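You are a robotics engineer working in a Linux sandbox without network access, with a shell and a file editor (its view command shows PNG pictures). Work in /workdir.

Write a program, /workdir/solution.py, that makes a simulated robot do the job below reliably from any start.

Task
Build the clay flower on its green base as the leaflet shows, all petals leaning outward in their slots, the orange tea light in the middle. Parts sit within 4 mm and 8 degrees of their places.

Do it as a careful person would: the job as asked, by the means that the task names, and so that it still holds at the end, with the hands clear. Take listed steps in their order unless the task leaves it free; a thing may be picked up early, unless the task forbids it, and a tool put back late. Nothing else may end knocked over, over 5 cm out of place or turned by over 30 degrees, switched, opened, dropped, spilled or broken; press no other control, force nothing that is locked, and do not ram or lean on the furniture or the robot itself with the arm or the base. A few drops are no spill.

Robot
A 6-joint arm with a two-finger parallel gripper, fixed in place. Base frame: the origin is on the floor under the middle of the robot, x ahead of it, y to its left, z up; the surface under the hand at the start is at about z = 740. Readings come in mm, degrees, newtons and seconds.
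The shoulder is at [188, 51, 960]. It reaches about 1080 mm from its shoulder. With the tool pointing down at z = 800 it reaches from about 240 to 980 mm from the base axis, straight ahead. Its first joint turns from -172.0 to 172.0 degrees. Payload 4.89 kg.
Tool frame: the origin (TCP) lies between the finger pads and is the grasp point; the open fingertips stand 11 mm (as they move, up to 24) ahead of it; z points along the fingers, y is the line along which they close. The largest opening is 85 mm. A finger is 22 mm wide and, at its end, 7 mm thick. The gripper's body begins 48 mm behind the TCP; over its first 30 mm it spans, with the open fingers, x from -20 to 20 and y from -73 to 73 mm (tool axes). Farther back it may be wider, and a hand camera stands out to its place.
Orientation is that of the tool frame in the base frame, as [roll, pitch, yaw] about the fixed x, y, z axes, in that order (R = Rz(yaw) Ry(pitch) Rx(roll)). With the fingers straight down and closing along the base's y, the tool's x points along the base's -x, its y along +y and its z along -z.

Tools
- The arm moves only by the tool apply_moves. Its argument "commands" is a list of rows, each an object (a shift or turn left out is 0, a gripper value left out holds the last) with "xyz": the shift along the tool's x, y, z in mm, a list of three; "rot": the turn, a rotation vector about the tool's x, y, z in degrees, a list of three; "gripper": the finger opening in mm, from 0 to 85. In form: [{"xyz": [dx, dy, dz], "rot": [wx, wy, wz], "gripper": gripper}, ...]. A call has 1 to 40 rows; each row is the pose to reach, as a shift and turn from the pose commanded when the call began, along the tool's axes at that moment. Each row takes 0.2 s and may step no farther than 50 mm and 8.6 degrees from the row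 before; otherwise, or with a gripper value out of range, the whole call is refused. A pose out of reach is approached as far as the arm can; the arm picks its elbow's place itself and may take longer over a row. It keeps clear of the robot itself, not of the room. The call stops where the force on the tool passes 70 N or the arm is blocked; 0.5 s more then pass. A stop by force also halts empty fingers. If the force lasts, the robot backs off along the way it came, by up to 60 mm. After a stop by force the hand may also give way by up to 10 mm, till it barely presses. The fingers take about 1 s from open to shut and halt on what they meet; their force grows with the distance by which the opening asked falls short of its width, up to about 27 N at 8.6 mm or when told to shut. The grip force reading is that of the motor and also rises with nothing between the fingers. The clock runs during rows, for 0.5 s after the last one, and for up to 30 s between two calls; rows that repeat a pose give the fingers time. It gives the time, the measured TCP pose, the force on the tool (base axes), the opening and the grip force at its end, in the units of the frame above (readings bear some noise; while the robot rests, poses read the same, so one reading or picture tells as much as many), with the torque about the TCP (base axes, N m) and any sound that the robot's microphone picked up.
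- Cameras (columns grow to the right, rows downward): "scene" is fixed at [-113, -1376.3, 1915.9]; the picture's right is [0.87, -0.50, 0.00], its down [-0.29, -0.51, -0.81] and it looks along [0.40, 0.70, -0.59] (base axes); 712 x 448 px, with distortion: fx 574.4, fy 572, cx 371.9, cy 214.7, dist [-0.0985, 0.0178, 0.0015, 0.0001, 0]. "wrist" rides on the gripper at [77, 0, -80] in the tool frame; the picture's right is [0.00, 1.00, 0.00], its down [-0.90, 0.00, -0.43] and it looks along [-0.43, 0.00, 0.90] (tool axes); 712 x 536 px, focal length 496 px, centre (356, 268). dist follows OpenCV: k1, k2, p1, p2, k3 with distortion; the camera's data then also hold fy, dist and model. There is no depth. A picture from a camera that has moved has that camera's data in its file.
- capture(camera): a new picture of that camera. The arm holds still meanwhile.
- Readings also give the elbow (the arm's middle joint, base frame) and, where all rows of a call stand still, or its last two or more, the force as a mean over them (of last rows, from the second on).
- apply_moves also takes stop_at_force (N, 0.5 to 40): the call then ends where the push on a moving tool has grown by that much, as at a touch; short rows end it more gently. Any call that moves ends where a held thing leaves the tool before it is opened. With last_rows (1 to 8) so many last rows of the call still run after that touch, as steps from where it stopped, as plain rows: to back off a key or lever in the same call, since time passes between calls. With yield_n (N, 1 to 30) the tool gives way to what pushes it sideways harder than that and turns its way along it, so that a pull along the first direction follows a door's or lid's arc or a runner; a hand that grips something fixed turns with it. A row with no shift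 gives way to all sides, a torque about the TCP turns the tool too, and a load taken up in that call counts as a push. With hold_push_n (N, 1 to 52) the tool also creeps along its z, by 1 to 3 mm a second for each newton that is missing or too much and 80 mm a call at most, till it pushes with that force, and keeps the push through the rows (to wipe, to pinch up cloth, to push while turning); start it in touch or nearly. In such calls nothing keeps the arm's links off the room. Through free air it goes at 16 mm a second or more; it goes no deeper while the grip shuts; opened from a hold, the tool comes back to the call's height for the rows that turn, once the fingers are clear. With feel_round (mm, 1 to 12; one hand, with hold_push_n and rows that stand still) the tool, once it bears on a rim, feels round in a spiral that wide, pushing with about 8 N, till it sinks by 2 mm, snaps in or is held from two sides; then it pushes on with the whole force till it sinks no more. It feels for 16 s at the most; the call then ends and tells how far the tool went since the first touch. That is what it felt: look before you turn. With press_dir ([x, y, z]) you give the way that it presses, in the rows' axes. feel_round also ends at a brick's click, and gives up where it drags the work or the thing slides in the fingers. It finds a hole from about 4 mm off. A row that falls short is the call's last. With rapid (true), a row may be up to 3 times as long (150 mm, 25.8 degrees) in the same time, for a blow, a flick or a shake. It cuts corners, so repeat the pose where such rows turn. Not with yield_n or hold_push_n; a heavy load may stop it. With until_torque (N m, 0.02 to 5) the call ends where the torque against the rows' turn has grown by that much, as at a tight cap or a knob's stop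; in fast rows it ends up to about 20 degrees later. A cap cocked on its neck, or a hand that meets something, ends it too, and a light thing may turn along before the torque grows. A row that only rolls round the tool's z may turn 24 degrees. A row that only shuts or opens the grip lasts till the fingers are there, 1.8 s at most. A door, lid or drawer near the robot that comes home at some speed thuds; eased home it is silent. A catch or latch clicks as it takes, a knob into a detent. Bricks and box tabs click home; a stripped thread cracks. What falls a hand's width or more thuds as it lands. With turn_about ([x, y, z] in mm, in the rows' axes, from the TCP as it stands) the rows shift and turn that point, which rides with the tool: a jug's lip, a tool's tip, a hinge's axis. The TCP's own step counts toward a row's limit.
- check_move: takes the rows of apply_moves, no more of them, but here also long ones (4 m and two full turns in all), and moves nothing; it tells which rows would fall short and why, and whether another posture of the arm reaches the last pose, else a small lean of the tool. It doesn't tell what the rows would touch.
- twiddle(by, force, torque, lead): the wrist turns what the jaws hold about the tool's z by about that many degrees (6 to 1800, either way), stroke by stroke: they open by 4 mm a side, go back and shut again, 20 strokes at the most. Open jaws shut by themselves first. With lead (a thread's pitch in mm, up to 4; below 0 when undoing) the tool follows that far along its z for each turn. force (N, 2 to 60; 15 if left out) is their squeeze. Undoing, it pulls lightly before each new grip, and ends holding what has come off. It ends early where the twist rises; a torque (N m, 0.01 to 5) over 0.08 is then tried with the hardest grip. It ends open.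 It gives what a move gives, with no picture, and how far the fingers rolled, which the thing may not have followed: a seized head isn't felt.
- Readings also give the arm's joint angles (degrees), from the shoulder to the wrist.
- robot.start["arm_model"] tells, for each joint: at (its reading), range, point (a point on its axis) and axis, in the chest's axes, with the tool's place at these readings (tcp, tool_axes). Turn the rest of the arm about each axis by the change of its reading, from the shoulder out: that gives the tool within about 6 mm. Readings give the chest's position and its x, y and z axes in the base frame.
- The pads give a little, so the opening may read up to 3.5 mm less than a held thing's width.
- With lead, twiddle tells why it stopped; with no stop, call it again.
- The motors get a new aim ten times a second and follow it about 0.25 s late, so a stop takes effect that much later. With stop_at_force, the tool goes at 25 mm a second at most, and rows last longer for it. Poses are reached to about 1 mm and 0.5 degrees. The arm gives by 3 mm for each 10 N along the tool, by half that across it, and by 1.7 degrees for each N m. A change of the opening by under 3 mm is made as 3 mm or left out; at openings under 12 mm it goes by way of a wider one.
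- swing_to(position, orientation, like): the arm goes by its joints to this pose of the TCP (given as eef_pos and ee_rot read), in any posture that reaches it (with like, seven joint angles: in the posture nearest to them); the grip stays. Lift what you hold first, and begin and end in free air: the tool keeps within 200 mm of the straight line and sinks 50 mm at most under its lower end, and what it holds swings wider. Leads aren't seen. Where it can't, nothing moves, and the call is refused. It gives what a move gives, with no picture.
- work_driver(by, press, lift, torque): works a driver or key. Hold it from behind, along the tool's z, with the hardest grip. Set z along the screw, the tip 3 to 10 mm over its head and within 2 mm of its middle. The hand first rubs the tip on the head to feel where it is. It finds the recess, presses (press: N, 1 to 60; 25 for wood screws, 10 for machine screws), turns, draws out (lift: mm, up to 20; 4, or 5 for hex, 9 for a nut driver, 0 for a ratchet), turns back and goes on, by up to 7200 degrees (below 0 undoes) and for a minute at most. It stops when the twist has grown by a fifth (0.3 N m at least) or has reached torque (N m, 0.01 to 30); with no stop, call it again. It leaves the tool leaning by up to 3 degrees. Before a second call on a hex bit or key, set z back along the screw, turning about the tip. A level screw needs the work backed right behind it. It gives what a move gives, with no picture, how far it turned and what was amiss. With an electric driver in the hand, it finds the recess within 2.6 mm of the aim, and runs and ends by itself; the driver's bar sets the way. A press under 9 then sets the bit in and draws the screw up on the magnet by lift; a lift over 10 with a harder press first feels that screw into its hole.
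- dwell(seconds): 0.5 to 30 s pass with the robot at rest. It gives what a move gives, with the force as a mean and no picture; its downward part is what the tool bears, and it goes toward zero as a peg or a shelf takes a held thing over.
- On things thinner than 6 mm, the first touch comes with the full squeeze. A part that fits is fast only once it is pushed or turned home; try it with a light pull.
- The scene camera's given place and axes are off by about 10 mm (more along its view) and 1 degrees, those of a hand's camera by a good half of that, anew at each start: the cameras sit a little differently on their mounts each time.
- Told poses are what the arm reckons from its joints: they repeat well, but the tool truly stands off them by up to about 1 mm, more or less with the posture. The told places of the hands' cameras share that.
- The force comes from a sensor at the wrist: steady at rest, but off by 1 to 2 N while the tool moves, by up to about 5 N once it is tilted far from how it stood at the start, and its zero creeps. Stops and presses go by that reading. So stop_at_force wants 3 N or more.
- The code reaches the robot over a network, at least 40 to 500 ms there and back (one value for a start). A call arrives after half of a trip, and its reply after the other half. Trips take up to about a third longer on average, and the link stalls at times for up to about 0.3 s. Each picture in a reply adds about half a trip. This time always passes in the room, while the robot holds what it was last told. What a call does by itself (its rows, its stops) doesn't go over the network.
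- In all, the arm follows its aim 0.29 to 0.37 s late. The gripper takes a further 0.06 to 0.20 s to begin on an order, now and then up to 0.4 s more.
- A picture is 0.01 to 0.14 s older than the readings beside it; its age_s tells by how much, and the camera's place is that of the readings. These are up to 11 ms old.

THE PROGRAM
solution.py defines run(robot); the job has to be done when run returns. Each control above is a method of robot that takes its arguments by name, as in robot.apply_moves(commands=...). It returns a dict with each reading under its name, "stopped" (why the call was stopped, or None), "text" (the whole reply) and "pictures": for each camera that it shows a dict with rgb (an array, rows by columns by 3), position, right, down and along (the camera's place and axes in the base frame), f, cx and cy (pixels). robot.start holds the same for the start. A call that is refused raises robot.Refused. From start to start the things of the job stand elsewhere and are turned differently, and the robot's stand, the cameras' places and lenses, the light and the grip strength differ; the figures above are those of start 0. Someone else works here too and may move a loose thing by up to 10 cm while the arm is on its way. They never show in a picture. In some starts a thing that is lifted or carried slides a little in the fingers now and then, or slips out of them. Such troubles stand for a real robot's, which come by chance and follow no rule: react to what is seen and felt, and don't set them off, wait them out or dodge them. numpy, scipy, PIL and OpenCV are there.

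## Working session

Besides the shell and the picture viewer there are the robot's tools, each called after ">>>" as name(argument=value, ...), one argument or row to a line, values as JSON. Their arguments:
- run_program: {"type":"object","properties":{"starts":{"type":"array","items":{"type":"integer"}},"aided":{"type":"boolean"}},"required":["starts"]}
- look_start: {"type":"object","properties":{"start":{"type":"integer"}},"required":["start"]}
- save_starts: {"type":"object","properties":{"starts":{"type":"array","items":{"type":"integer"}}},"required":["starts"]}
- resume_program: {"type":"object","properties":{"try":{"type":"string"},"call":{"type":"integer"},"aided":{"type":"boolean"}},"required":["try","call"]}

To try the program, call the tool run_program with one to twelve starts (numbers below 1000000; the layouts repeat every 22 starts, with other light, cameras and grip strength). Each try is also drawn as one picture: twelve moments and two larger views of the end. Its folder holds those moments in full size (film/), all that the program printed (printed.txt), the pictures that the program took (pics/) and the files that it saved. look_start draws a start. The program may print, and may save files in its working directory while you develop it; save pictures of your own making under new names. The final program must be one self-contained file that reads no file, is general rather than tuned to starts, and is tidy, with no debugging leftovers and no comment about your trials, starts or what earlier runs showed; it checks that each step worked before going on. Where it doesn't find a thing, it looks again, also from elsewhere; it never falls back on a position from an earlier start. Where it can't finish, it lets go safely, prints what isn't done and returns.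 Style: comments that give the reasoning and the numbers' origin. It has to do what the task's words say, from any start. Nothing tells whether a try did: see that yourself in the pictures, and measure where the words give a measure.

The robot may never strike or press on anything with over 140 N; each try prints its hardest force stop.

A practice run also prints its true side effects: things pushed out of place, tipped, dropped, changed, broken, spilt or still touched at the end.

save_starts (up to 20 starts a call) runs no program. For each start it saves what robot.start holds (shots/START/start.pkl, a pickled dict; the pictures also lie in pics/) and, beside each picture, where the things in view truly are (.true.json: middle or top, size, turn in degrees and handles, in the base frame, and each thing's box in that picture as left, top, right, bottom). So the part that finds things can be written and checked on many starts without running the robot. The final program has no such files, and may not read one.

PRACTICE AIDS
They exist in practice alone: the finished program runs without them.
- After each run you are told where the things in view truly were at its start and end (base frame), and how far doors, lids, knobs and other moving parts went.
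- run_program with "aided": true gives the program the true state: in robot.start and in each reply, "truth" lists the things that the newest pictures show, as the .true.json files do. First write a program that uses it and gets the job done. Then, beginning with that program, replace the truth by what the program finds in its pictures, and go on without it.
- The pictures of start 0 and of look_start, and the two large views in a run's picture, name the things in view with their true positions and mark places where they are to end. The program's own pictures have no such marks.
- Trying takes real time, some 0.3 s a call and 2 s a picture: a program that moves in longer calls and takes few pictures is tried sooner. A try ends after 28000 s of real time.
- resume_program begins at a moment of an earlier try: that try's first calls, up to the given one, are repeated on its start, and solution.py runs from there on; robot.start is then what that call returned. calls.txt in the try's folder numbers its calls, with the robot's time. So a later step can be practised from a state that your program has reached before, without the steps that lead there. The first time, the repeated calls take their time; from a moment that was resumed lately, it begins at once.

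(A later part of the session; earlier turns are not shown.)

```bash
cd /workdir; cat src/f_space.py src/g_plan.py
```

```text
# ---------------------------------------------------------------- free space

HOVER = 50  # mm over a part or its seat, from where the last picture is taken
# The housings of the wrist reach 70 mm from their joints. Downward, 16 mm are added, since a
# press of the arm on the table isn't felt at the tool.
BALL = disc((72, 0), (66, -38), (46, -70), (20, -86))[::3]


class Stuck(Exception):
    """The job can't go on."""


@functools.cache
def hand_skin(opening):
    """Points on the fingers and, 6 mm larger than life, on the rest of the hand."""
    bulk = [disc((44, -72), (51, -100), (51, -190)),  # body and flange
            block((-26, 26), (-79, 79), (-106, -58)),  # linkage
            block((-60, -30), (-24, 24), (-125, -75)),  # plug
            block((30, 102), (-21, 21), (-128, -70))]  # camera
    return np.vstack([skin(finger_pieces(opening), 3), skin(bulk, 6)])


def arm_skin(q):
    """Points on the undersides of balls that hold the wrist's joints and the forearm."""
    elbow, first, middle, _ = arm_frames(q)
    centres = np.vstack([place(first, block((0, 70, 140), (WRIST_ASIDE,), (0,))),
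                         place(first, block((0,), (0, 70), (0,))), middle[:3, 3],
                         np.linspace(first[:3, 3], elbow[:3, 3], 6)[1:4]])
    return (centres[:, None] + BALL).reshape(-1, 3)


class Space:
    """A map of heights over the table, in cells of 1 mm.

    The hand only comes to things from straight above, so a pose whose points all lie over the
    map can be reached and left without touching anything.
    """
    REACH = 1400  # the map runs this far each way from the robot

    def __init__(self, world, margin, without=None):
        self.fence = world.fence
        self.heights = np.full((2 * self.REACH, 2 * self.REACH), TABLE, np.float32)
        cv2.circle(self.heights, (self.REACH, self.REACH), 250, TABLE + 70, -1)  # the robot's stand
        for thing in world.things:
            if thing is not without:
                self.cover(place(thing.frame, thing.shape.skin),
                           margin + (4 if thing.shape is LEAFLET else 0))
        for points in world.clutter:
            self.cover(points, margin + 5)

    @classmethod
    def airy(cls, world):
        """The map for fast moves, with room for the flower to have been moved by 100 mm."""
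        space = cls(world, 10)
        for base in world.every(BASE):
            top = max(place(thing.frame, thing.shape.corners)[:, 2].max()
                      for thing in [base] + world.flower)
            rim = np.zeros_like(space.heights)
            cv2.circle(rim, space.cells(base.middle[None])[0, ::-1].tolist(), 200, top - 20, -1)
            np.maximum(space.heights, rim, out=space.heights)
        return space

    def cells(self, points, border=0):
        return np.clip((points[:, :2] + self.REACH + 0.5).astype(int), border,
                       2 * self.REACH - 1 - border)

    def cover(self, points, margin):
        cells = self.cells(points, margin)
        low, high = cells.min(0) - margin, cells.max(0) + margin + 1
        patch = np.zeros(high - low, np.float32)
        np.maximum.at(patch, tuple((cells - low).T), points[:, 2])
        kernel = cv2.getStructuringElement(cv2.MORPH_ELLIPSE, (2 * margin + 1,) * 2)
        window = self.heights[low[0]:high[0], low[1]:high[1]]
        np.maximum(window, cv2.dilate(patch, kernel), out=window)

    def clearance(self, points):
        return (points[:, 2] - self.heights[tuple(self.cells(points).T)]).min()

    def joints(self, tool):
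        """The joint angles for a pose that is within reach and within the fence, or None."""
        wrist = place(tool, (0, 0, -HAND))
        return joints_for(tool) if np.all(self.fence @ np.r_[wrist[:2], 1] < 0) else None

    def reaches(self, tool):
        """Whether the arm can hover over a pose and come straight down to it."""
        return all(self.joints(shift(z=height) @ tool) is not None for height in (0, HOVER))

    def room(self, tool, opening, load=None):
        """How far the arm, the hand and its load (points in the tool frame) could sink."""
        q = self.joints(tool)
        if q is None:
            return -np.inf
        points = hand_skin(round(opening))
        points = points if load is None else np.vstack([points, load])
        return min(self.clearance(place(tool, points)), self.clearance(arm_skin(q)))

    def lifted(self, tool, level):
        """A pose raised to a level at least, and drawn in or out as far as the arm needs."""
        raised = shift(z=max(0, level - tool[2, 3])) @ tool
        way = heading(outward(tool[:3, 3]))
        for pull in sorted(range(-250, 150, 5), key=abs):
            if self.joints(shift(*way * pull) @ raised) is not None:
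                return shift(*way * pull) @ raised
        return raised

    def route(self, start, joints, goal, bulk):
        """The lowest way up, across and down that passes 40 mm over everything.

        Across, the joints turn evenly, so the hand never winds through the end of their ranges.
        """
        if joints_for(goal, slack=2) is None:
            raise Stuck("a place is out of the arm's reach")
        turned = joints_for(goal, slack=2) - joints
        sweep = [arm_frames(joints + turned * share)[3]
                 for share in np.linspace(0, 1, int(abs(turned).max() / 1.5) + 2)[1:-1]]
        for level in TABLE + np.arange(40, 520, 20):
            across = [self.lifted(tool, level) for tool in [start] + sweep + [goal]]
            if all(self.room(tool, *bulk) > 40 for tool in across[::-1]):
                up, down = ([self.lifted(end, z) for z in np.arange(end[2, 3], level, 15)[1:]]
                            for end in (start, goal))
                return up + across[:1], across[1:], down[::-1] + [goal]
        raise Stuck("there is no free way for the hand")

    def viewpoints(self, target, distance, side, bulk):
        """Two poses with free sight of a target, from some 40 degrees apart if it can be."""
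        options = []
        for swing, slant in itertools.product(range(-150, 151, 30), range(-30, 61, 15)):
            tool = view_pose(target, distance, outward(target) + swing, slant)
            sight = place(tool, CAMERA[:3, 3]) - target
            if self.room(tool, *bulk) > 25:
                ray = target + np.linspace(0.2, 1, 40)[:, None] * sight
                hidden = self.clearance(ray) < 0
                options.append(((wrap(swing - side) / 100) ** 2 + (slant / 45) ** 2 + 9 * hidden,
                                sight, tool))
        pair = min(itertools.combinations(options, 2), default=options, key=lambda pair: (
            pair[0][0] + pair[1][0] + (max(0, 40 - angle_between(pair[0][1], pair[1][1])) / 10) ** 2))
        return [tool for _, _, tool in pair]


# ---------------------------------------------------------------- planning grips

# tool is the pose in which the fingers shut, and held the part's pose in the tool frame then.
Grip = collections.namedtuple("Grip", "cost pinch tool held width opening")
LEAST_BITE = 2.5  # mm by which the fingertips must pass the pinched points
GAP = 1.5  # mm kept under the fingertips; the arm is true to about 1 mm
RELEASE = 5  # mm by which the fingers open in the flower, where the next petal stands close
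EASY, HARD = 2.2, 4.5  # costs of plans: on a bare table it is 1.5; over HARD the grip is scant
BLIND = 0.9  # the added cost of putting a petal in without seeing its tab


def lean(tool):
    return angle_between(tool[:3, 2], -UP)


def strain(tool):
    """A cost for a pose: the hand is best upright, with the camera on top and facing away."""
    facing = angle_between(-tool[:2, 0], heading(outward(tool[:3, 3]))[:2])
    return (lean(tool) / 65) ** 2 + (facing / 300) ** 2 + 0.4 * max(0, -tool[2, 0])


def blind(shape, held):
    """Whether a petal is held with its blade bent toward the camera, which hides its tab."""
    return shape in (SMALL, LARGE) and held[0, 1] > 0


def breadth(points):
    """Twice the distance from the hand's middle of the farthest point that faces a pad."""
    return 2 * abs(points[(abs(points[:, 0]) < 12) & (points[:, 2] < 0), 1]).max(initial=0)


def grips(shape, frame, space, pinches):
    """All the ways to take a part as it lies that keep the hand clear of everything else."""
    points = place(frame, shape.skin[::2])
    for pinch, side, tilt in itertools.product(pinches, (1, -1), range(-60, 61, 5)):
        ends = place(frame, [pinch.one, pinch.other])
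        width, across = np.linalg.norm(ends[1] - ends[0]), side * unit(ends[1] - ends[0])
        if abs(across[2]) > 0.8:
            continue
        down = unit(across * across[2] - UP)
        tool = pose(np.c_[np.cross(across, down), across, down], ends.mean(0)) @ turn("y", tilt)
        # The pads' lowest corners go under the pinched points, as deep as there is room.
        upward = unit(tool[2, :3] * (1, 0, 1))
        corner = np.array([-11 * np.clip(2.5 * upward[0], -1, 1), 0, fingertip(width)])
        tool = tool @ shift(*-(corner + pinch.bite * upward))
        shut_room = space.room(tool, width)
        if shut_room < 1 - pinch.bite:
            continue
        for spare in 20, 10:
            opening = min(width + spare, WIDE)
            lack = max(0, GAP - min(shut_room, space.room(tool, opening))) / (upward @ tool[2, :3])
            bite, toll = pinch.bite - lack, pinch.toll + (lack / 5) ** 2
            if bite < LEAST_BITE:  # at need, the fingertips brush the table as they shut
                bite, lack, toll = bite + GAP, lack - GAP - 0.5, toll + 1.5
            if bite < 1:
                continue
            raised = tool @ shift(*upward * lack)
            # The open fingers must pass the part on their way down, and shut on the right spot.
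            local = place(invert(raised @ shift(z=fingertip(width))), points)
            passed = np.vstack([local - tool[2, :3] * height for height in range(0, 60, 6)])
            if (breadth(local) < width + 5 and breadth(passed) < opening - 5
                    and space.reaches(raised)):
                cost = toll + strain(raised) + 4 / bite ** 2 + 4 / spare
                yield Grip(cost, pinch, raised, invert(raised) @ frame, width, opening)
                break


def ways_down(shape, grip):
    """Attitudes in which a part could be let go on the table, as (cost, attitude, height).

    Where the hand can't lean far enough to lay it down at rest, it is left to tip the last bit.
    """
    tool = shape.rest @ invert(grip.held)
    axis = unit(np.cross(tool[:3, 2], -UP) + 1e-9)
    for short in np.arange(0, min(lean(tool), 85) + 1, 5):
        attitude = from_step(np.r_[0, 0, 0, axis * short]) @ shape.rest
        released = shape.on_table(attitude) @ invert(grip.held)
        lowest = min(place(released, hand_skin(round(opening)))[:, 2].min()
                     for opening in (grip.width, grip.opening))
        height = max(0, TABLE + GAP - lowest)
        if height < 8 and lean(released) < 63:  # any higher and it would be dropped
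            yield (short / 35) ** 2 + height / 5, attitude, height


class Planner:
    """Plans how to handle one part among all the other things."""

    def __init__(self, world, part, tried=()):
        self.world, self.part, self.shape = world, part, part.shape
        self.tried = tried  # grips that haven't brought the part into the flower so far
        self.tight, self.roomy = (Space(world, margin, without=part) for margin in (2, 5))

    def grips(self, frame, pinches):
        """The grips that can be had, dearer close by another thing, or if tried before."""
        for grip in grips(self.shape, frame, self.tight, pinches):
            cramped = self.roomy.room(grip.tool, grip.opening) < 0
            again = sum(old.pinch is grip.pinch and apart(old.held, grip.held)[1] < 12
                        for old in self.tried)
            yield grip._replace(cost=grip.cost + 0.5 * cramped + 0.5 * again)

    def building(self, frame):
        """The best way from a pose straight into the flower, as (cost, grip, seat)."""
        best, seats = (np.inf, None, None), self.world.seats(self.shape)
        pinches = [pinch for pinch in self.shape.pinches if pinch.toll == 0]
        for grip in sorted(self.grips(frame, pinches), key=lambda grip: grip.cost):
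            for seat in seats:
                tool = seat @ invert(grip.held)
                cost = grip.cost + strain(tool) + BLIND * blind(self.shape, grip.held)
                if cost < best[0] and self.tight.reaches(tool) and min(
                        self.tight.room(tool, grip.width + more) for more in (0, RELEASE)) > 0.5:
                    # A petal may roll by 5 degrees as it is gripped, which takes 6 mm of room.
                    cost += np.clip(4 - self.roomy.room(tool, grip.width + RELEASE), 0, 10) / 8
                    best = min(best, (cost, grip, seat), key=lambda plan: plan[0])
        return best

    def free_spots(self):
        """Places of bare table well within reach, those near the part and the base first."""
        spots = block(range(-900, 900, 25), range(-900, 900, 25), (TABLE,))
        radius = np.linalg.norm((spots - SHOULDER)[:, :2], axis=1)
        known = np.c_[spots[:, :2], np.ones(len(spots))] @ self.world.tabletop.T < -20
        spots = spots[known.all(1) & (radius > 380) & (radius < 800)]
        around = disc(*((reach, 0) for reach in range(0, 57, 8)))
        spots = [spot for spot in spots if self.roomy.clearance(spot + around) >= 0]
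        ends = self.part.middle, self.world.base.middle
        return sorted(spots, key=lambda spot: np.linalg.norm(spot - ends, axis=1).sum())

    def release(self, grip, attitude, height, spots):
        """A tool pose that lets the part go where it is easy to take for building, or None."""
        best = EASY + BLIND, None
        for count, spot in enumerate(spots[:48:4]):
            turns = [turn("z", angle) for angle in range(0, 360, 30)]
            tools = [self.shape.on_table(yaw @ attitude, spot, height) @ invert(grip.held)
                     for yaw in turns]
            for tool, yaw in sorted(zip(tools, turns), key=lambda pair: strain(pair[0])):
                if self.roomy.reaches(tool) and min(
                        self.roomy.room(tool @ shift(z=-back), grip.opening) for back in (0, 30)) > 0:
                    cost = self.building(self.shape.on_table(yaw @ self.shape.rest, spot))[0]
                    if cost < EASY:
                        return tool
                    best = min(best, (cost, tool), key=lambda plan: plan[0])
            if count > 0 and best[1] is not None:
                break
        return best[1]

    def moving(self):
        """A grip and a pose to let go in that leave the part lying better, or None.

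        A pinch that has been used on this part before, and so didn't help, costs more.
        """
        used = collections.Counter(id(grip.pinch) for grip in self.tried)
        options = [(grip.cost + used[id(grip.pinch)] / 2 + more, grip, attitude, height)
                   for grip in self.grips(self.part.frame, self.shape.pinches)
                   for more, attitude, height in ways_down(self.shape, grip)]
        spots = self.free_spots()
        for _, grip, attitude, height in sorted(options, key=lambda option: option[0])[:10]:
            tool = self.release(grip, attitude, height, spots)
            if tool is not None:
                return grip, tool
        return None

    def pushers(self, way, space):
        """Low poses of the shut fingertips behind the part or on its rear slope, with costs."""
        points, ahead = place(self.part.frame, self.shape.skin), unit(way)
        centre, tips = points.mean(0), hand_skin(0)[hand_skin(0)[:, 2] > 0]
        lane = points[abs((points - centre) @ np.cross(UP, ahead)) < 8]
        for back, swing, tilt in itertools.product(range(0, 60, 8), range(0, 360, 30),
                                                   range(0, 60, 10)):
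            # A leaning hand has one edge of its fingertips lowest.
            spot = centre - back * ahead
            tool = tool_pose(spot, bearing(way) + swing, tilt) @ shift(-11 * (tilt > 0), 0, -fingertip(0))
            rise = GAP - space.clearance(place(tool, tips))
            catch = lane[(lane - spot) @ ahead > 0, 2].max(initial=0) - spot[2] - rise
            if catch > 2:  # the part stands this high ahead of the fingertips
                yield strain(tool) + 8 / catch + back / 200, shift(z=rise) @ tool

    def pushing(self, attempt, cost):
        """Two poses between which the part is pushed to where a grip costs less, or None.

        Each attempt takes the next best way.
        """
        points, space = place(self.part.frame, self.shape.skin), Space(self.world, 1)
        plans = []
        for way in disc((30, 0), (60, 0))[::3]:
            if min(self.tight.clearance(points + way * share) for share in (0.4, 0.7, 1)) < -2:
                continue
            grips_there = self.grips(shift(*way) @ self.part.frame, self.shape.pinches)
            cost_there = min((grip.cost for grip in grips_there), default=np.inf)
            if cost_there >= cost - 1:
                continue
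            stroke = way + 10 * unit(way)  # the fingertips go some 10 mm before they meet the part
            for toll, tool in sorted(self.pushers(way, space), key=lambda pair: pair[0]):
                if space.reaches(tool) and min(self.tight.room(shift(*stroke * share) @ tool, 0)
                                               for share in (0, 0.5, 1)) > 1:
                    plans.append((cost_there + toll, tool, shift(*stroke) @ tool))
                    break
        plans.sort(key=lambda plan: plan[0])
        return plans[attempt % len(plans)][1:] if plans else None
```

```bash
cd /workdir; cat src/h_hand.py src/j_job.py; cat dev/t1.py dev/t7.py dev/st.py
```

```text
# ---------------------------------------------------------------- moving the hand

def rows_along(start, path):
    """Rows that follow a finely drawn path, each as long as a row may be."""
    rows = [start]
    for here, ahead in zip(path, path[1:] + [None]):
        if ahead is None or len(line(rows[-1], ahead)) > 1:
            rows += line(rows[-1], here)
    return rows[1:]


class Bumped(Stuck):
    """The hand hasn't got to where it was sent."""


class Dropped(Stuck):
    """The part has slipped out of the fingers."""


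class Hand:
    """The robot's controls in terms of poses."""

    def __init__(self, robot):
        self.robot, self.reply, self.eye = robot, robot.start, Eye()
        self.load = None  # the part in the fingers, with its pose in the tool frame
        self.asked = WIDE  # the opening that was last asked for

    @property
    def tool(self):
        rotation = Rotation.from_euler("xyz", self.reply["ee_rot"], degrees=True)
        return pose(rotation.as_matrix(), self.reply["eef_pos"])

    @property
    def opening(self):
        return self.reply["gripper_width"]

    @property
    def joints(self):
        return np.delete(self.reply["joint angles"], 2)

    @property
    def force(self):
        return np.array(self.reply["force"])

    @property
    def empty(self):
        """Whether the fingers have got to where they were told, with nothing in their way."""
        return self.opening < self.asked + 2

    @property
    def carried(self):
        """The part in the fingers as it stands in the room, in a list of one or none."""
        return [Thing(self.load.shape, self.tool @ self.load.frame)] if self.load else []

    @property
    def bulk(self):
        """The opening and the points on the load with which the hand goes about."""
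        if self.load:
            return self.opening, place(self.load.frame, self.load.shape.skin[::3])
        return WIDE, None

    def follow(self, poses, opening=None, **options):
        """Runs through poses and rests; tells whether nothing stopped the hand.

        The arm settles up to 2 mm off its aim. Rows are reckoned from where it has settled, so
        each call makes good what the last one missed.
        """
        poses, grip = [self.tool] + poses + poses[-1:], {}
        if opening is not None:
            self.asked = grip["gripper"] = float(np.clip(opening, 0, WIDE))
        for first in range(0, len(poses) - 1, 40):
            steps = [to_step(invert(poses[first]) @ row) for row in poses[first + 1:first + 41]]
            rows = [{"xyz": step[:3].tolist(), "rot": step[3:].tolist(), **grip} for step in steps]
            self.reply = self.robot.apply_moves(commands=rows, **options)
            stopped = self.reply["stopped"] or ""
            if self.load and (self.empty or "left the tool" in stopped):
                self.load = None
                raise Dropped("a part has slipped out of the fingers")
            if stopped:
                return False
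        return True

    def move(self, goal, step=10.0):
        return self.follow(line(self.tool, goal, step))

    def rise(self, height):
        return self.move(shift(z=height) @ self.tool)

    def feel(self, goal, force, step=3.0):
        """Goes slowly toward a pose; tells whether it touched something on the way.

        A stop takes effect 1.5 rows late, which adds 5 N for each mm of step.
        """
        return not self.follow(line(self.tool, goal, step), stop_at_force=force)

    def lower(self, goal):
        """Goes down to a pose; tells whether something is in the way.

        The force reading is unsteady in motion, so a touch well short of the pose is tried twice.
        """
        return self.feel(goal, 5) and (apart(self.tool, goal)[0] < 3 or self.feel(goal, 5))

    def grip(self, opening):
        """Sets the fingers; the added rows cover the time that they take to begin."""
        self.follow([self.tool] * 3, opening)

    def let_go(self, opening):
        """Opens the fingers; gives the part as it stood in them."""
        part, self.load = self.carried[0], None
        self.grip(opening)
        return part

    def travel(self, space, goal, opening=WIDE):
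        """Goes to a pose over all that is in the way; an empty hand takes its opening meanwhile."""
        up, across, down = space.route(self.tool, self.joints, goal, self.bulk)
        # Each leg is a call of its own, so that the arm cuts no corner.
        for leg, grip in (up, None), (across, None if self.load else opening), (down, None):
            if max(apart(self.tool, leg[-1])) > 0.5 or grip not in (None, self.asked):
                unhindered = self.follow(rows_along(self.tool, leg), grip)
                if not unhindered or apart(self.tool, leg[-1])[0] > 20:
                    raise Bumped("the arm is held up on its way")

    def look(self):
        picture = self.robot.capture(camera="wrist")["pictures"]["wrist"]
        return View(picture, self.tool, self.opening, self.eye)


# ---------------------------------------------------------------- the job

HOME = 4  # mm over its seat within which a part is in; the shallowest socket is 6.5 mm deep
# A part slides in over its chamfers from about 1.3 mm off. Where it doesn't, it is tried round
# about, first along the seat's y, since that is what the camera tells least well.
ROUND_ABOUT = [[(0, 0), (0, 2), (0, -2)], [(0, 0), (1.7, 0), (-1.7, 0)], [(0, 0), (0, 4), (0, -4)]]


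class Builder:
    def __init__(self, robot):
        self.hand, self.world = Hand(robot), World()
        self.scout = Scout(self.hand, self.world)
        self.tried, self.pushes = [], 0  # what has been done so far to bring in the next part
        self.last_seen = None  # where a part was last
        self.last_grip = None

    def build(self):
        """Each go brings in a part, moves one, or learns where one is; few parts take three."""
        self.scout.survey()
        self.last_seen = self.world.base.middle
        goes, setbacks = collections.Counter(), collections.Counter()
        while self.world.lacking():
            shape, stage = self.world.lacking()[0], len(self.world.flower)
            goes[stage] += 1
            if goes[stage] == 1:
                self.tried, self.pushes = [], 0
            elif goes[stage] > 20:
                raise Stuck(f"a {shape.name} won't go into its place")
            try:
                if self.hand.load:  # the last go has failed
                    self.put_back()
                    self.scout.inspect()
                self.handle(self.choose(shape, side=(-60, 0, 60)[goes[stage] % 3]))
            except Dropped:
                NOTE("dropped", self.hand.tool[:3, 3])
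                self.recover(shape)
            except Bumped:
                NOTE("bumped", self.hand.tool[:3, 3])
                self.hand.rise(HOVER)
            except Stuck as trouble:
                NOTE("ALERT stuck", trouble)
                setbacks[stage] += 1
                if setbacks[stage] == 3:
                    raise

    def give_up(self, trouble):
        """Tells what is missing, and leaves the hand empty and clear of the table."""
        print(f"Not done: {trouble}.")
        for shape in self.world.lacking():
            print(f"Not built in: {shape.count - len(self.world.built(shape))} x {shape.name}")
        with contextlib.suppress(Stuck, self.hand.robot.Refused):
            if self.hand.load:
                self.put_back()
        with contextlib.suppress(Stuck, self.hand.robot.Refused):
            if self.hand.load:  # with no way back, it goes onto whatever is under it
                self.hand.lower(shift(z=TABLE - self.hand.tool[2, 3]) @ self.hand.tool)
                self.hand.let_go(self.last_grip.opening)
            self.hand.rise(max(0, TABLE + 200 - self.hand.tool[2, 3]))

    def recover(self, shape):
        """Looks for a part that has slipped out; over the flower it may have fallen into place."""
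        world = self.world
        self.last_seen = grounded(self.hand.tool[:3, 3])
        self.hand.rise(HOVER)
        if np.linalg.norm(self.last_seen - world.base.middle) < 160:
            views = self.scout.inspect()
            for seat in world.seats(shape):
                if world.evidence(shape, seated(shape, seat), views) > 0.72:
                    world.build_in(shape, seat)
                    return
        self.scout.search(shape, self.last_seen, 0)

    def handle(self, part):
        """Takes a part into the flower, or else to where it is easier to take."""
        planner = Planner(self.world, part, self.tried)
        cost, grip, seat = planner.building(part.frame)
        # After three grips in vain, the way that the part lies is likely at fault.
        move = planner.moving() if cost > HARD or len(self.tried) % 4 == 3 else None
        if move:
            grip, release = move
            cost = grip.cost
        stroke = planner.pushing(self.pushes, cost) if cost > HARD + self.pushes else None
        if stroke:
            self.pushes += 1
            self.push(part, *stroke)
            return
        if grip is None:
            raise Stuck(f"there is no way to grip a {part.shape.name}")
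        self.tried.append(grip)
        if not self.take(part, grip):
            return
        if move:
            self.set_down(release, tolerance=12)
        elif self.build_in(seat):
            self.scout.inspect()

    def ease(self, part):
        """A cost for taking a part next; easy ones go first, which makes room for the rest."""
        planner = Planner(self.world, part)
        cost = planner.building(part.frame)[0]
        if cost > HARD:
            cost = HARD + min((grip.cost for grip in planner.grips(part.frame, part.shape.pinches)),
                              default=np.inf)
        # The flower grows to 105 mm in radius, and would hem in what lies on or beside it.
        distance = np.linalg.norm((part.middle - self.world.base.middle)[:2])
        return cost - 2 * HARD * (distance < 175) - 2 * HARD * (distance < 100)

    def choose(self, shape, side):
        """A loose part whose pose has just been measured from close by."""
        world, scout = self.world, self.scout
        for searches in range(4):
            for _ in range(2 * shape.count):
                if world.sure(shape):
                    part = min(world.sure(shape), key=self.ease)
                    self.last_seen = part.middle
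                    part = scout.measure(part, side)
                    if part and part.score > SURE:
                        return part
            side += 75
            if not scout.search(shape, self.last_seen, side):
                # In shade or half hidden, a part matches poorly, but better than a chance patch.
                doubtful = sorted(world.loose(shape), key=lambda part: -part.score)[:5]
                best = max(filter(None, (scout.measure(part, side) for part in doubtful)),
                           key=lambda part: part.score, default=None)
                if best in world.things and best.score > 0.55 - 0.05 * searches:
                    return best
        raise Stuck(f"a {shape.name} can't be found")

    def approach(self, part, tool, opening):
        """Brings the hand over a pose; tells whether the part still lies there."""
        self.scout.go(shift(z=HOVER) @ tool, opening)
        views = [self.hand.look()]
        frame = refine(part.shape, part.frame, views, SHIFTED, EDGES[1:])
        NOTE("before", to_step(invert(part.frame) @ frame)[:3], "%.2f" % match(part.shape, frame, views, False))
        return match(part.shape, frame, views, False) > 0.4  # 0.2 by chance

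    def push(self, part, start, end):
        """Pushes a part out of a corner with the shut fingertips."""
        hand = self.hand
        if not self.approach(part, start, 0):
            return
        if not hand.lower(start):
            hand.feel(end, 6)
            NOTE("ALERT push", end[:3, 3] - start[:3, 3], hand.tool[:3, 3] - start[:3, 3], lean(start))
            part.frame = shift(*(hand.tool - start)[:2, 3]) @ part.frame
            hand.move(shift(*5 * unit((start - end)[:3, 3])) @ hand.tool)
        hand.rise(HOVER)

    def take(self, part, grip):
        """Picks a part up; tells whether it is in the hand."""
        hand, shape = self.hand, part.shape
        if not self.approach(part, grip.tool, grip.opening):
            return False
        if hand.lower(grip.tool):
            if hand.tool[2, 3] > grip.tool[2, 3] + 3:
                hand.rise(HOVER)
                return False
            hand.rise(GAP)
        hand.grip(grip.width - 12)  # from 8.6 mm short of the width, the squeeze is full
        if hand.empty or abs(hand.opening - grip.width) > 6:
            hand.grip(grip.opening)
            hand.rise(HOVER)
            return False
        held = invert(hand.tool) @ part.frame  # but the fingers have centred it between them
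        held[1, 3] -= place(held, [grip.pinch.one, grip.pinch.other])[:, 1].mean()
        hand.load, self.last_grip = Thing(shape, held), grip
        self.world.things.remove(part)
        hand.rise(HOVER)
        return True

    def set_down(self, release, tolerance):
        """Lets the part go at a pose, unless it meets something too high over it."""
        hand = self.hand
        self.scout.go(shift(z=HOVER) @ release)
        hand.lower(shift(z=-0.5) @ release)
        if hand.tool[2, 3] < release[2, 3] + tolerance:
            self.world.things.append(hand.let_go(self.last_grip.opening))
            hand.move(hand.tool @ shift(z=-30))

    def put_back(self):
        self.set_down(self.last_grip.tool, tolerance=np.inf)

    def build_in(self, seat):
        """Carries the part over its seat, aims by a last picture, and tells whether it went in."""
        hand, world, shape = self.hand, self.world, self.hand.load.shape
        seat = invert(world.base.frame) @ seat
        for attempt, offsets in enumerate(ROUND_ABOUT):
            if attempt > 0:
                self.scout.inspect()
            # Aiming halfway between a slot of the ring and its right place turns the ring back.
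            aim = between(np.eye(4), world.play, 0.5 * (shape is SMALL)) @ seat
            self.scout.go(shift(z=HOVER) @ world.base.frame @ aim @ invert(hand.load.frame))
            view = hand.look()
            score, held = fit_in_hand(shape, hand.load.frame, view)
            NOTE("held", shape, held, hand.load.frame, hand, view, score)
            if score < 0.4:
                break
            hand.load.frame = held
            whole, views = world.joined(world.flower), [view.without(hand.carried)]
            base = refine(whole, world.base.frame, views, SHIFTED, EDGES[1:])
            score = match(whole, base, views, False)
            NOTE("there", "%.2f" % score, to_step(invert(world.base.frame) @ base)[[0, 1, 5]], "blind" * int(blind(shape, held)))
            if score < 0.4 and attempt == 0:
                continue  # the flower seems to have been moved
            # The arm errs by up to 1 mm, and so does the camera with it.
            target = (base if score > 0.6 and not blind(shape, held) else world.base.frame) @ aim
            goal = target @ invert(held)
            if Space(world, 1).room(goal, hand.opening + RELEASE) < -4:
                break  # it has slid so far that the hand would meet the flower
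            if self.insert(goal, target, offsets):
                hand.let_go(max(self.last_grip.width, hand.opening) + RELEASE)
                world.build_in(shape, world.base.frame @ seat)
                hand.rise(HOVER + 10)
                return True
        return False

    def insert(self, goal, target, offsets):
        """Lowers the part by feel; tells whether it went all the way down."""
        hand, free = self.hand, self.hand.force
        if hand.lower(shift(z=20) @ goal):
            hand.rise(HOVER)
            return False
        for x, y in offsets:
            aim = shift(*target[:3, :3] @ (x, y, 0)) @ goal
            hand.move(shift(z=hand.tool[2, 3] - aim[2, 3]) @ aim)
            for _ in range(3):
                hand.feel(shift(z=-6) @ aim, 7, step=1.2)
                height, sideways = hand.tool[2, 3] - goal[2, 3], (hand.force - free) * (1, 1, 0)
                NOTE("insert", (x, y), place(invert(target), place(hand.tool, hand.load.frame[:3, 3])), target[:3, :3].T @ (hand.force - free))
                if height < 1 or np.linalg.norm(sideways) < 1.5:
                    break
                # It rubs on one side. The arm gives by 0.15 mm/N, and the fingers as much again.
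                aim = shift(*0.3 * sideways) @ aim
                hand.move(shift(z=height) @ aim)
            if height < HOME:
                return True
            hand.move(shift(z=18) @ aim)
        hand.rise(HOVER)
        return False


def run(robot):
    builder = Builder(robot)
    try:
        builder.build()
    except (Stuck, robot.Refused) as trouble:
        builder.give_up(trouble)
exec(open('/workdir/dev/st.py').read())
run,n,p='026_start10',432,(796,768)
w,eye,D=state(run,n,'handle')
part=nearest(w,np.array(p),LARGE)
P=Planner(w,part); points=place(part.frame,part.shape.skin); space=Space(w,1)
for way in disc((30, 0), (60, 0))[::3]:
    free=min(P.tight.clearance(points + way * share) for share in (0.4, 0.7, 1))
    if free<-2: continue
    c=min((g.cost for g in P.grips(shift(*way)@part.frame,part.shape.pinches)),default=np.inf)
    T=[t for _,t in P.pushers(way,space)]; R=[t for t in T if space.reaches(t)]
    print(way[:2].round(),'%.1f'%c,len(T),len(R),max([min(P.tight.room(shift(*(way+10*unit(way))*s)@t,0) for s in (0,.5,1)) for t in R],default=None))
exec(open('/workdir/dev/st.py').read())
import glob,re,time
for run in sorted(r for a in ('025','026','027','030') for r in glob.glob(f'/workdir/runs/{a}*')):
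    L=open(run+'/dbg.txt').read().split('\n'); run=run.split('/')[-1]
    for l in L:
        if ' choose ' in l: n=int(l.split()[0][1:]); p=np.array([float(x) for x in re.findall(r'-?\d+\.\d*',l.split('[')[1])[:3]])
        m=re.search(r'take (\w+) toll (\S+) cost (\S+)',l)
        if m and (float(m[3])>4 or m[2]=='1.2'):
            w,eye,D=state(run,n,'handle'); part=nearest(w,p); P=Planner(w,part); t=time.time()
            c=P.building(part.frame)[0]; mv=P.moving() if c>HARD else None; c2=mv[0].cost if mv else c
            r=P.pushing(0,c2) if c2>HARD else None
            print(run,n,part.shape.name,p,m[2],m[3],'now %.1f %.1f'%(c,c2),None if r is None else ((place(r[0],(0,0,fingertip(0)))-part.middle*(1,1,0)).round(),(r[1]-r[0])[:2,3].round(),round(lean(r[0]))),'%.0fs'%(time.time()-t))
exec(open('/workdir/dev/common.py').read())
NAME={s.name:s for s in PARTS+(BASE,BOARD,LEAFLET)}
def NOTE(*a): pass
def state(run,n,kind=None):
    S=pickle.load(open(f'/workdir/runs/{run}/states.pkl','rb')); k=max((k for k in S if k[1]<=n and kind in (None,k[0])),key=lambda k:k[1]); D=S[k]
    w=World(); w.clutter,w.tabletop,w.fence=D['clutter'],D['tabletop'],D['fence']
    for nm,f,seat,sc in D['things']:
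        t=Thing(NAME[nm],f,sc); t.seat=seat; w.things.append(t)
    eye=Eye(); eye.error,eye.tints=D['err'],D['tints']
    return w,eye,D
def nearest(w,p,shape=None): return min((t for t in w.things if shape in (None,t.shape)),key=lambda t:np.linalg.norm(t.middle[:2]-p[:2]))
def crop(im,v,p,r=70,size=210):
    u=v.project(np.array(p,float)); r=r*v.scale(np.array(p,float))
    M=np.array([[size/2/r,0,size/2-u[0]*size/2/r],[0,size/2/r,size/2-u[1]*size/2/r]])
    return cv2.warpAffine(np.ascontiguousarray(im),M,(size,size))
```

```bash
cd /workdir; grep -n "BALL" -B3 src_027/f_space.py src_026/f_space.py | head -60; cat src/c_shapes.py | sed -n 1,173p; cat dev/common.py
```

```text
src_027/f_space.py-5-HOVER = 50  # mm over a part or its seat, from where the last picture is taken
src_027/f_space.py-6-# The housings of the wrist reach 70 mm from their joints. Downward, 16 mm are added, since a
src_027/f_space.py-7-# press of the arm on the table isn't felt at the tool.
src_027/f_space.py:8:BALL = disc((72, 0), (66, -38), (46, -70), (20, -86))[::3]
--
src_027/f_space.py-28-    centres = np.vstack([place(first, block((0, 70, 140), (WRIST_ASIDE,), (0,))),
src_027/f_space.py-29-                         place(first, block((0,), (0, 70), (0,))), middle[:3, 3],
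src_027/f_space.py-30-                         np.linspace(first[:3, 3], elbow[:3, 3], 6)[1:4]])
src_027/f_space.py:31:    return (centres[:, None] + BALL).reshape(-1, 3)
--
src_026/f_space.py-25-    centres = np.vstack([place(first, block((0, 70, 140), (WRIST_ASIDE,), (0,))),
src_026/f_space.py-26-                         place(first, block((0,), (0, 70), (0,))), middle[:3, 3],
src_026/f_space.py-27-                         np.linspace(first[:3, 3], elbow[:3, 3], 6)[1:4]])
src_026/f_space.py:28:    return (centres[:, None] + BALL).reshape(-1, 3)
src_026/f_space.py-29-
src_026/f_space.py-30-
src_026/f_space.py:31:BALL = disc((68, 0), (59, -34), (34, -59))[::3]


# ---------------------------------------------------------------- shapes
# All sizes of things were measured in close pictures from the wrist camera. A thing's frame
# has its origin in the middle of its underside, as it sits in the finished flower.

def block(xs, ys, zs):
    return np.array(list(itertools.product(xs, ys, zs)), float)


def disc(*levels, lobes=0.0):
    """A round body from (radius, height) pairs, with five lobes if asked, one of them at +y."""
    angle = np.radians(np.arange(0, 360, 6))
    way = np.c_[-np.sin(angle), np.cos(angle), 0 * angle]
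    return np.vstack([way * (radius + lobes * np.cos(5 * angle))[:, None] + height * UP
                      for radius, height in levels])


def skin(pieces, spacing):
    """Points all over the faces of convex pieces."""
    points = []
    for piece in pieces:
        for a, b, c in piece[ConvexHull(piece, qhull_options="QJ").simplices]:
            count = int(np.linalg.norm([a - b, b - c, c - a], axis=1).max() / spacing) + 2
            i, j = np.tril_indices(count)
            points.append(a + (np.outer(i, b - a) + np.outer(j, c - b)) / (count - 1))
    points = np.vstack(points)
    return points[np.unique(np.round(points / spacing * 1.5), axis=0, return_index=True)[1]]


def slot_frames(radius, height):
    return [turn("z", 72 * k) @ shift(0, radius, height) for k in range(5)]


def slot_edges(slots):
    """Points on the upper and lower edges of the slots' chamfers, and their ways outward."""
    points, ways = [], []
    for slot in slots:
        for half_x, half_y, depth in (9.85, 5.85, 0.0), (8.35, 4.35, -1.5):
            for side in -1, 1:
                edge = [(x, side * half_y, depth) for x in np.linspace(-7, 7, 7)]
                edge += [(side * half_x, y, depth) for y in np.linspace(-3, 3, 4)]
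                points.append(place(slot, edge))
                ways += [side * slot[:3, 1]] * 7 + [side * slot[:3, 0]] * 4
    return (np.vstack(points), np.array(ways)) if slots else None


# Two opposite points of a part, how far the fingertips may reach down past them, and a toll:
# 0 for a grip that is true enough to build with, more for one that only serves to move the part.
Pinch = collections.namedtuple("Pinch", "one other bite toll")


def diameters(radius, height, bite, toll=0.0):
    return [Pinch(height * UP - radius * heading(angle), height * UP + radius * heading(angle),
                  bite, toll) for angle in range(0, 180, 15)]


class Shape:
    """A kind of thing, as a union of convex pieces."""

    def __init__(self, name, pieces, count=1, period=360, rest=np.eye(4), marks=None,
                 coloured=None, spacing=2.5):
        self.name, self.count = name, count
        self.period = period  # the least turn about z that leaves it the same; 0 if round
        self.pieces = coloured or pieces  # what shows in the thing's colour
        self.corners = np.vstack(pieces)
        self.body, self.spacing = pieces, spacing
        self.middle = (self.corners.min(0) + self.corners.max(0)) / 2
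        if period < 360:
            self.middle[:2] = 0
        self.size = 2 * np.linalg.norm(self.corners - self.middle, axis=1).max()
        self.marks = marks  # edges within the outline
        self.rest = rest  # how it lies on a bare table
        self.attitudes = [rest]  # how it is looked for
        self.pinches = []  # how it can be taken; the first is for building
        self.grain = UP  # the way that its sides run where the first pinch holds it

    def skin(self):
        return skin(self.body, self.spacing)

    def on_table(self, attitude, position=(0, 0), gap=0.0):
        """The pose with this attitude, the middle over position, that touches the table."""
        attitude = pose(attitude[:3, :3])
        middle, lowest = place(attitude, self.middle), place(attitude, self.corners)[:, 2].min()
        return shift(position[0] - middle[0], position[1] - middle[1],
                     TABLE + gap - lowest) @ attitude


def petal(name, blade, lying):
    """A 16 x 8 mm tab along z, and a blade that curves out toward +y.

    Each row of blade is a cut across it: y and z of its middle, its half width, how far its
    edges are cupped inward, and its thickness.
    """
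    blade = np.array(blade)
    along = unit(np.gradient(blade[:, :2], axis=0))
    halves = []
    for (y, z, half, cup, thick), (out, up) in zip(blade, along):
        x = np.array([0, half / 2, half - thick / 2, half - thick / 7, half])
        depth = thick / 2 * np.array([1, 1, 1, 0.7, 0])
        x, depth = np.r_[x, x[:-1]], np.r_[depth, -depth[:-1]]
        depth -= cup * (x / half) ** 2
        halves.append(np.c_[x, y + depth * up, z - depth * out])
    pieces = [np.vstack([block((-6.2, 6.2), (-2.2, 2.2), (0,)),
                         block((-8, 8), (-4, 4), (1.8, 17))])]
    pieces += [np.vstack(pair) * (side, 1, 1) for pair in zip(halves, halves[1:])
               for side in (-1, 1)]
    shape = Shape(name, pieces, count=5, rest=turn("x", -lying), spacing=2.0)
    # It may also lie rolled over, or with either end up on something.
    shape.attitudes = [turn("x", raised) @ turn("y", rolled) @ shape.rest
                       for raised in (0, 20, -20) for rolled in range(0, 360, 30)]
    rim = np.array([half[4] for half in halves])
    # At the outer end of the blade's widest stretch, the fingers keep clear of its neighbours.
    widest, mirror = (rim[6] + rim[7]) / 2, np.array([-1, 1, 1])
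    pairs = [(widest * mirror, widest, 0.0),  # across the blade, which leaves the tab free
             ((-8, 0, 9), (8, 0, 9), 0.5), ((0, -4, 9), (0, 4, 9), 0.7),  # the tab, both ways
             ((0, 0, 0), rim[-1] * (0, 1, 1), 1.0)]  # from end to end
    for side in 1, mirror:  # aslant, and by the faces of the blade
        pairs += [(rim[4] * mirror * side, rim[8] * side, 1.0),
                  (mirror * side * (7, 0, 1), rim[9] * side, 3.0),
                  (halves[5][1] * side, halves[5][6] * side, 1.2)]
    shape.pinches = [Pinch(np.array(a), np.array(b), 10, toll) for a, b, toll in pairs]
    shape.grain = unit((rim[7] - rim[4]) * (0, 1, 1))
    return shape


BASE = Shape("base", [disc((79, 0), (80, 2), (80, 19), (78, 21), lobes=2),
                      disc((11, 21), (11, 33))], period=72, marks=slot_edges(slot_frames(59, 21)))
RING = Shape("ring", [disc((44.5, 0), (45.5, 1), (45.5, 14), (44.5, 15)),
                      disc((17.7, 15), (17.7, 31))], period=72, marks=slot_edges(slot_frames(34, 15)))
SEAT = Shape("candle seat", [disc((9, 0), (10, 1), (10, 10)),
                             disc((22.5, 10), (23.5, 11), (23.5, 21), (22.7, 22))], period=0)
LIGHT = Shape("tea light", [disc((19, 0), (19, 15))], period=0,
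              coloured=[disc((18.4, 14.2), (18.4, 14.6))])
for round_part in SEAT, LIGHT:  # either may come to lie tipped if it slips from the fingers
    round_part.attitudes = [turn("x", tipped) for tipped in (0, 20, 40, 65)]
SEAT.attitudes += [turn("x", 90), turn("x", 180)]
# The bites keep the fingertips 1.5 mm or more over the ring's disc and the seat's rim.
RING.pinches = diameters(17.7, 27, 10)
SEAT.pinches = diameters(23.5, 20, 9) + diameters(10, 3, 10, toll=0.5)
LIGHT.pinches = diameters(19, 14, 6) + diameters(19, 4, 8, toll=0.5)
SMALL = petal("small petal", lying=72, blade=[
    (-0.2, 16.1, 8.0, 0.4, 5.5), (0.2, 20.1, 9.0, 0.7, 5.4), (1.0, 24.6, 11.3, 1.2, 5.2),
    (2.4, 30.0, 14.8, 2.1, 4.9), (4.1, 35.7, 17.7, 2.8, 4.7), (6.3, 41.4, 18.1, 2.5, 4.4),
    (8.8, 46.8, 18.1, 2.2, 4.2), (11.7, 51.5, 18.0, 2.1, 3.9), (14.7, 55.0, 16.8, 1.9, 3.8),
    (17.4, 57.2, 14.1, 1.6, 3.6), (19.6, 58.5, 10.8, 1.0, 3.5), (21.4, 59.3, 5.0, 0.3, 3.4)])
LARGE = petal("large petal", lying=51.5, blade=[
    (-0.9, 12.8, 8.4, 0.4, 5.7), (0.9, 17.2, 9.2, 0.5, 5.4), (3.8, 21.8, 15.4, 1.7, 5.0),
    (8.0, 26.9, 22.9, 4.1, 4.6), (13.0, 32.1, 26.2, 5.1, 4.2), (18.2, 37.1, 26.1, 4.5, 3.7),
    (23.5, 42.0, 26.2, 3.9, 3.3), (28.7, 46.1, 25.5, 3.2, 3.0), (33.3, 49.0, 22.4, 2.2, 2.7),
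    (37.1, 50.7, 18.1, 1.4, 2.5), (40.0, 51.4, 13.2, 0.8, 2.3), (42.4, 51.7, 6.2, 0.2, 2.2)])
BOARD = Shape("drying board", [block((-127.5, 127.5), (-68.5, 68.5), (0, 20))], count=2,
              period=180, spacing=3.5)
# An A3 sheet that stands on its long edge and leans back toward +y.
LEAFLET = Shape("leaflet", [block((-210, 210), (0, 1), (0, 297))], rest=turn("x", -27), spacing=8)
PARTS = RING, SEAT, LIGHT, SMALL, LARGE  # in the leaflet's order


def fingertip(opening):
    """How far the fingertips stand ahead of the TCP; they swing on links 57 mm long."""
    return 24 - 57 + np.sqrt(57 ** 2 - (opening / 2 - 6.2) ** 2)


def finger_pieces(opening):
    """The two fingers in the tool frame: each a pad, a thicker root, a knuckle and links."""
    half, tip = opening / 2, fingertip(opening)
    finger = [block((-11, 11), (half, half + 7.5), (tip - 38, tip)),
              np.vstack([block((-8, 8), (half + 7, half + 9), (tip - 38, tip - 10)),
                         block((-8, 8), (half + 14.5,), (tip - 38, tip - 20))]),
              block((-14, 14), (half + 2, half + 31), (tip - 58, tip - 38)),
              block((-20, 20), (half / 2, 60 + half * 0.31), (-60, tip - 54))]
    return [piece * (1, side, 1) for piece in finger for side in (-1, 1)]
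import glob,pickle,time,sys,os
_src=''.join(open(f).read() for f in sorted(glob.glob('/workdir/src/*.py')))
open('/workdir/tmp/all.py','w').write(_src)
exec(compile(_src,'/workdir/tmp/all.py','exec'))
np.set_printoptions(suppress=True,linewidth=170,precision=2)
KIND={'clay flower base':BASE,'clay petal ring':RING,'clay candle seat':SEAT,'orange tea light':LIGHT,'small clay petal':SMALL,'large clay petal':LARGE,'flower leaflet':LEAFLET,'small petal drying board':BOARD,'large petal drying board':BOARD}
def true_pose(t):
    s=KIND[t['name']]; R=turn('z',t['yaw']+(36 if s is RING else 0))@turn('x',-t['tilt'])
    if s is LEAFLET: return s.on_table(turn('z',t['yaw'])@s.rest,np.array(t['centre'])-29*heading(t['yaw']+90))
    return shift(*(np.array(t['centre'])-place(R,s.middle)))@R
def draw(view,things,scale=1):
    im=view.rgb[:,:,::-1].copy()
    for s,f in things:
        p,n=visible_edges(s,f,view,True)
        for u in view.project(p): im[int(round(u[1])),int(round(u[0]))]=(255,255,0) if s is not SMALL else (255,0,0)
    return im
def sheet(ims,name='tmp/a.png',cols=3,scale=1):
    ims=list(ims)
    while len(ims)%cols: ims.append(ims[0]*0)
    im=np.vstack([np.hstack(ims[i:i+cols]) for i in range(0,len(ims),cols)])
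    cv2.imwrite(name,cv2.resize(im,None,fx=scale,fy=scale,interpolation=cv2.INTER_AREA))
PAL={BASE:(0,160,0),RING:(120,255,160),SEAT:(0,255,255),LIGHT:(0,100,255),BOARD:(30,80,140),LARGE:(255,0,255),LEAFLET:(255,120,0),SMALL:(255,255,255)}
def classes(v):
    im=np.zeros_like(v.rgb); im[v.mask('table')]=70
    for s,c in PAL.items(): im[v.mask(s)]=c
    im[~v.clear]=im[~v.clear]//3+np.uint8([0,0,60])
    return im
def load007(s):
    L=pickle.load(open(f'/workdir/runs/007_start{s}/log.pkl','rb')); eye=Eye()
    V=[(l['tag'],View(l['pic'],l['tool'],l['grip'],eye)) for l in L[1:]]
    sv=[v for t,v in V if t=='survey']; eye.tints=[v.tint() for v in sv]
    truth=list(L[0]['start']['truth'])
    for l in L[1:]:
        for t in l['truth']:
            if t['name'] in KIND and not any(u['name']==t['name'] and np.linalg.norm(np.subtract(u['centre'],t['centre']))<8 for u in truth): truth.append(t)
    return eye,V,sv,truth,L

def topmap(w,truth=()):
    im=np.zeros((1000,1000,3),np.uint8); P=lambda p:(np.clip((500-p[...,1]/2.4).astype(int),0,999),np.clip((870-p[...,0]/1.6).astype(int),0,999))
    P=lambda p:(np.clip((750-p[...,0]/2).astype(int),0,999),np.clip((550-p[...,1]/2).astype(int),0,999))
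    for c in w.clutter:
        for dx in (0,2):
            for dy in (0,2): im[P(c+(dx,dy,0))]=np.clip((c[:,2:]-740)*1.5+30,0,255)*[.3,.3,1]
    for t in w.things: im[P(place(t.frame,t.shape.skin))]=np.array(PAL[t.shape])*(1 if t.score>SURE else .4)
    cv2.circle(im,(550,720),40,(99,99,99),1)
    return im[50:900]

def dbg(*a): print(*a)
class Diverged(Exception): pass
class Replay:
    """Feeds a recorded run back; stops where the program asks for something else."""
    Refused=ValueError
    def __init__(s,run,strict=True,until=10**9):
        s.start,s.log=pickle.load(open(f'/workdir/runs/{run}/log.pkl','rb')); s.n=0; s.truth=s.start.get('truth') or []; s.strict=strict; s.until=until
    def _do(s,name,kw):
        if s.n>=min(len(s.log),s.until) or s.log[s.n][0]!=name: raise Diverged(s.n)
        _,k,r=s.log[s.n]
        if s.strict and name=='apply_moves' and np.abs(np.subtract(k['commands'][-1]['xyz'],kw['commands'][-1]['xyz'])).max()>8: raise Diverged(s.n)
        s.n+=1
        r=dict(r); r['pictures']={c:dict(v,rgb=cv2.imdecode(v['rgb'],1)) for c,v in r['pictures'].items()}
        if r.get('truth'): s.truth=r['truth']
        return r
    def apply_moves(s,**kw): return s._do('apply_moves',kw)
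    def capture(s,**kw): return s._do('capture',kw)
def run_views(run,eye=None):
    """All the pictures of a run as views, with call number and truth."""
    start,log=pickle.load(open(f'/workdir/runs/{run}/log.pkl','rb')); eye=eye or Eye(); V=[]; last=start
    for n,(name,kw,r) in enumerate(log,1):
        if name=='capture':
            p=dict(r['pictures']['wrist']); p['rgb']=cv2.imdecode(p['rgb'],1)
            v=View(p,pose(Rotation.from_euler('xyz',last['ee_rot'],degrees=True).as_matrix(),last['eef_pos']),last['gripper_width'],eye); v.n=n; v.truth=r.get('truth'); V.append(v)
        else: last=r
    return start,log,V
```

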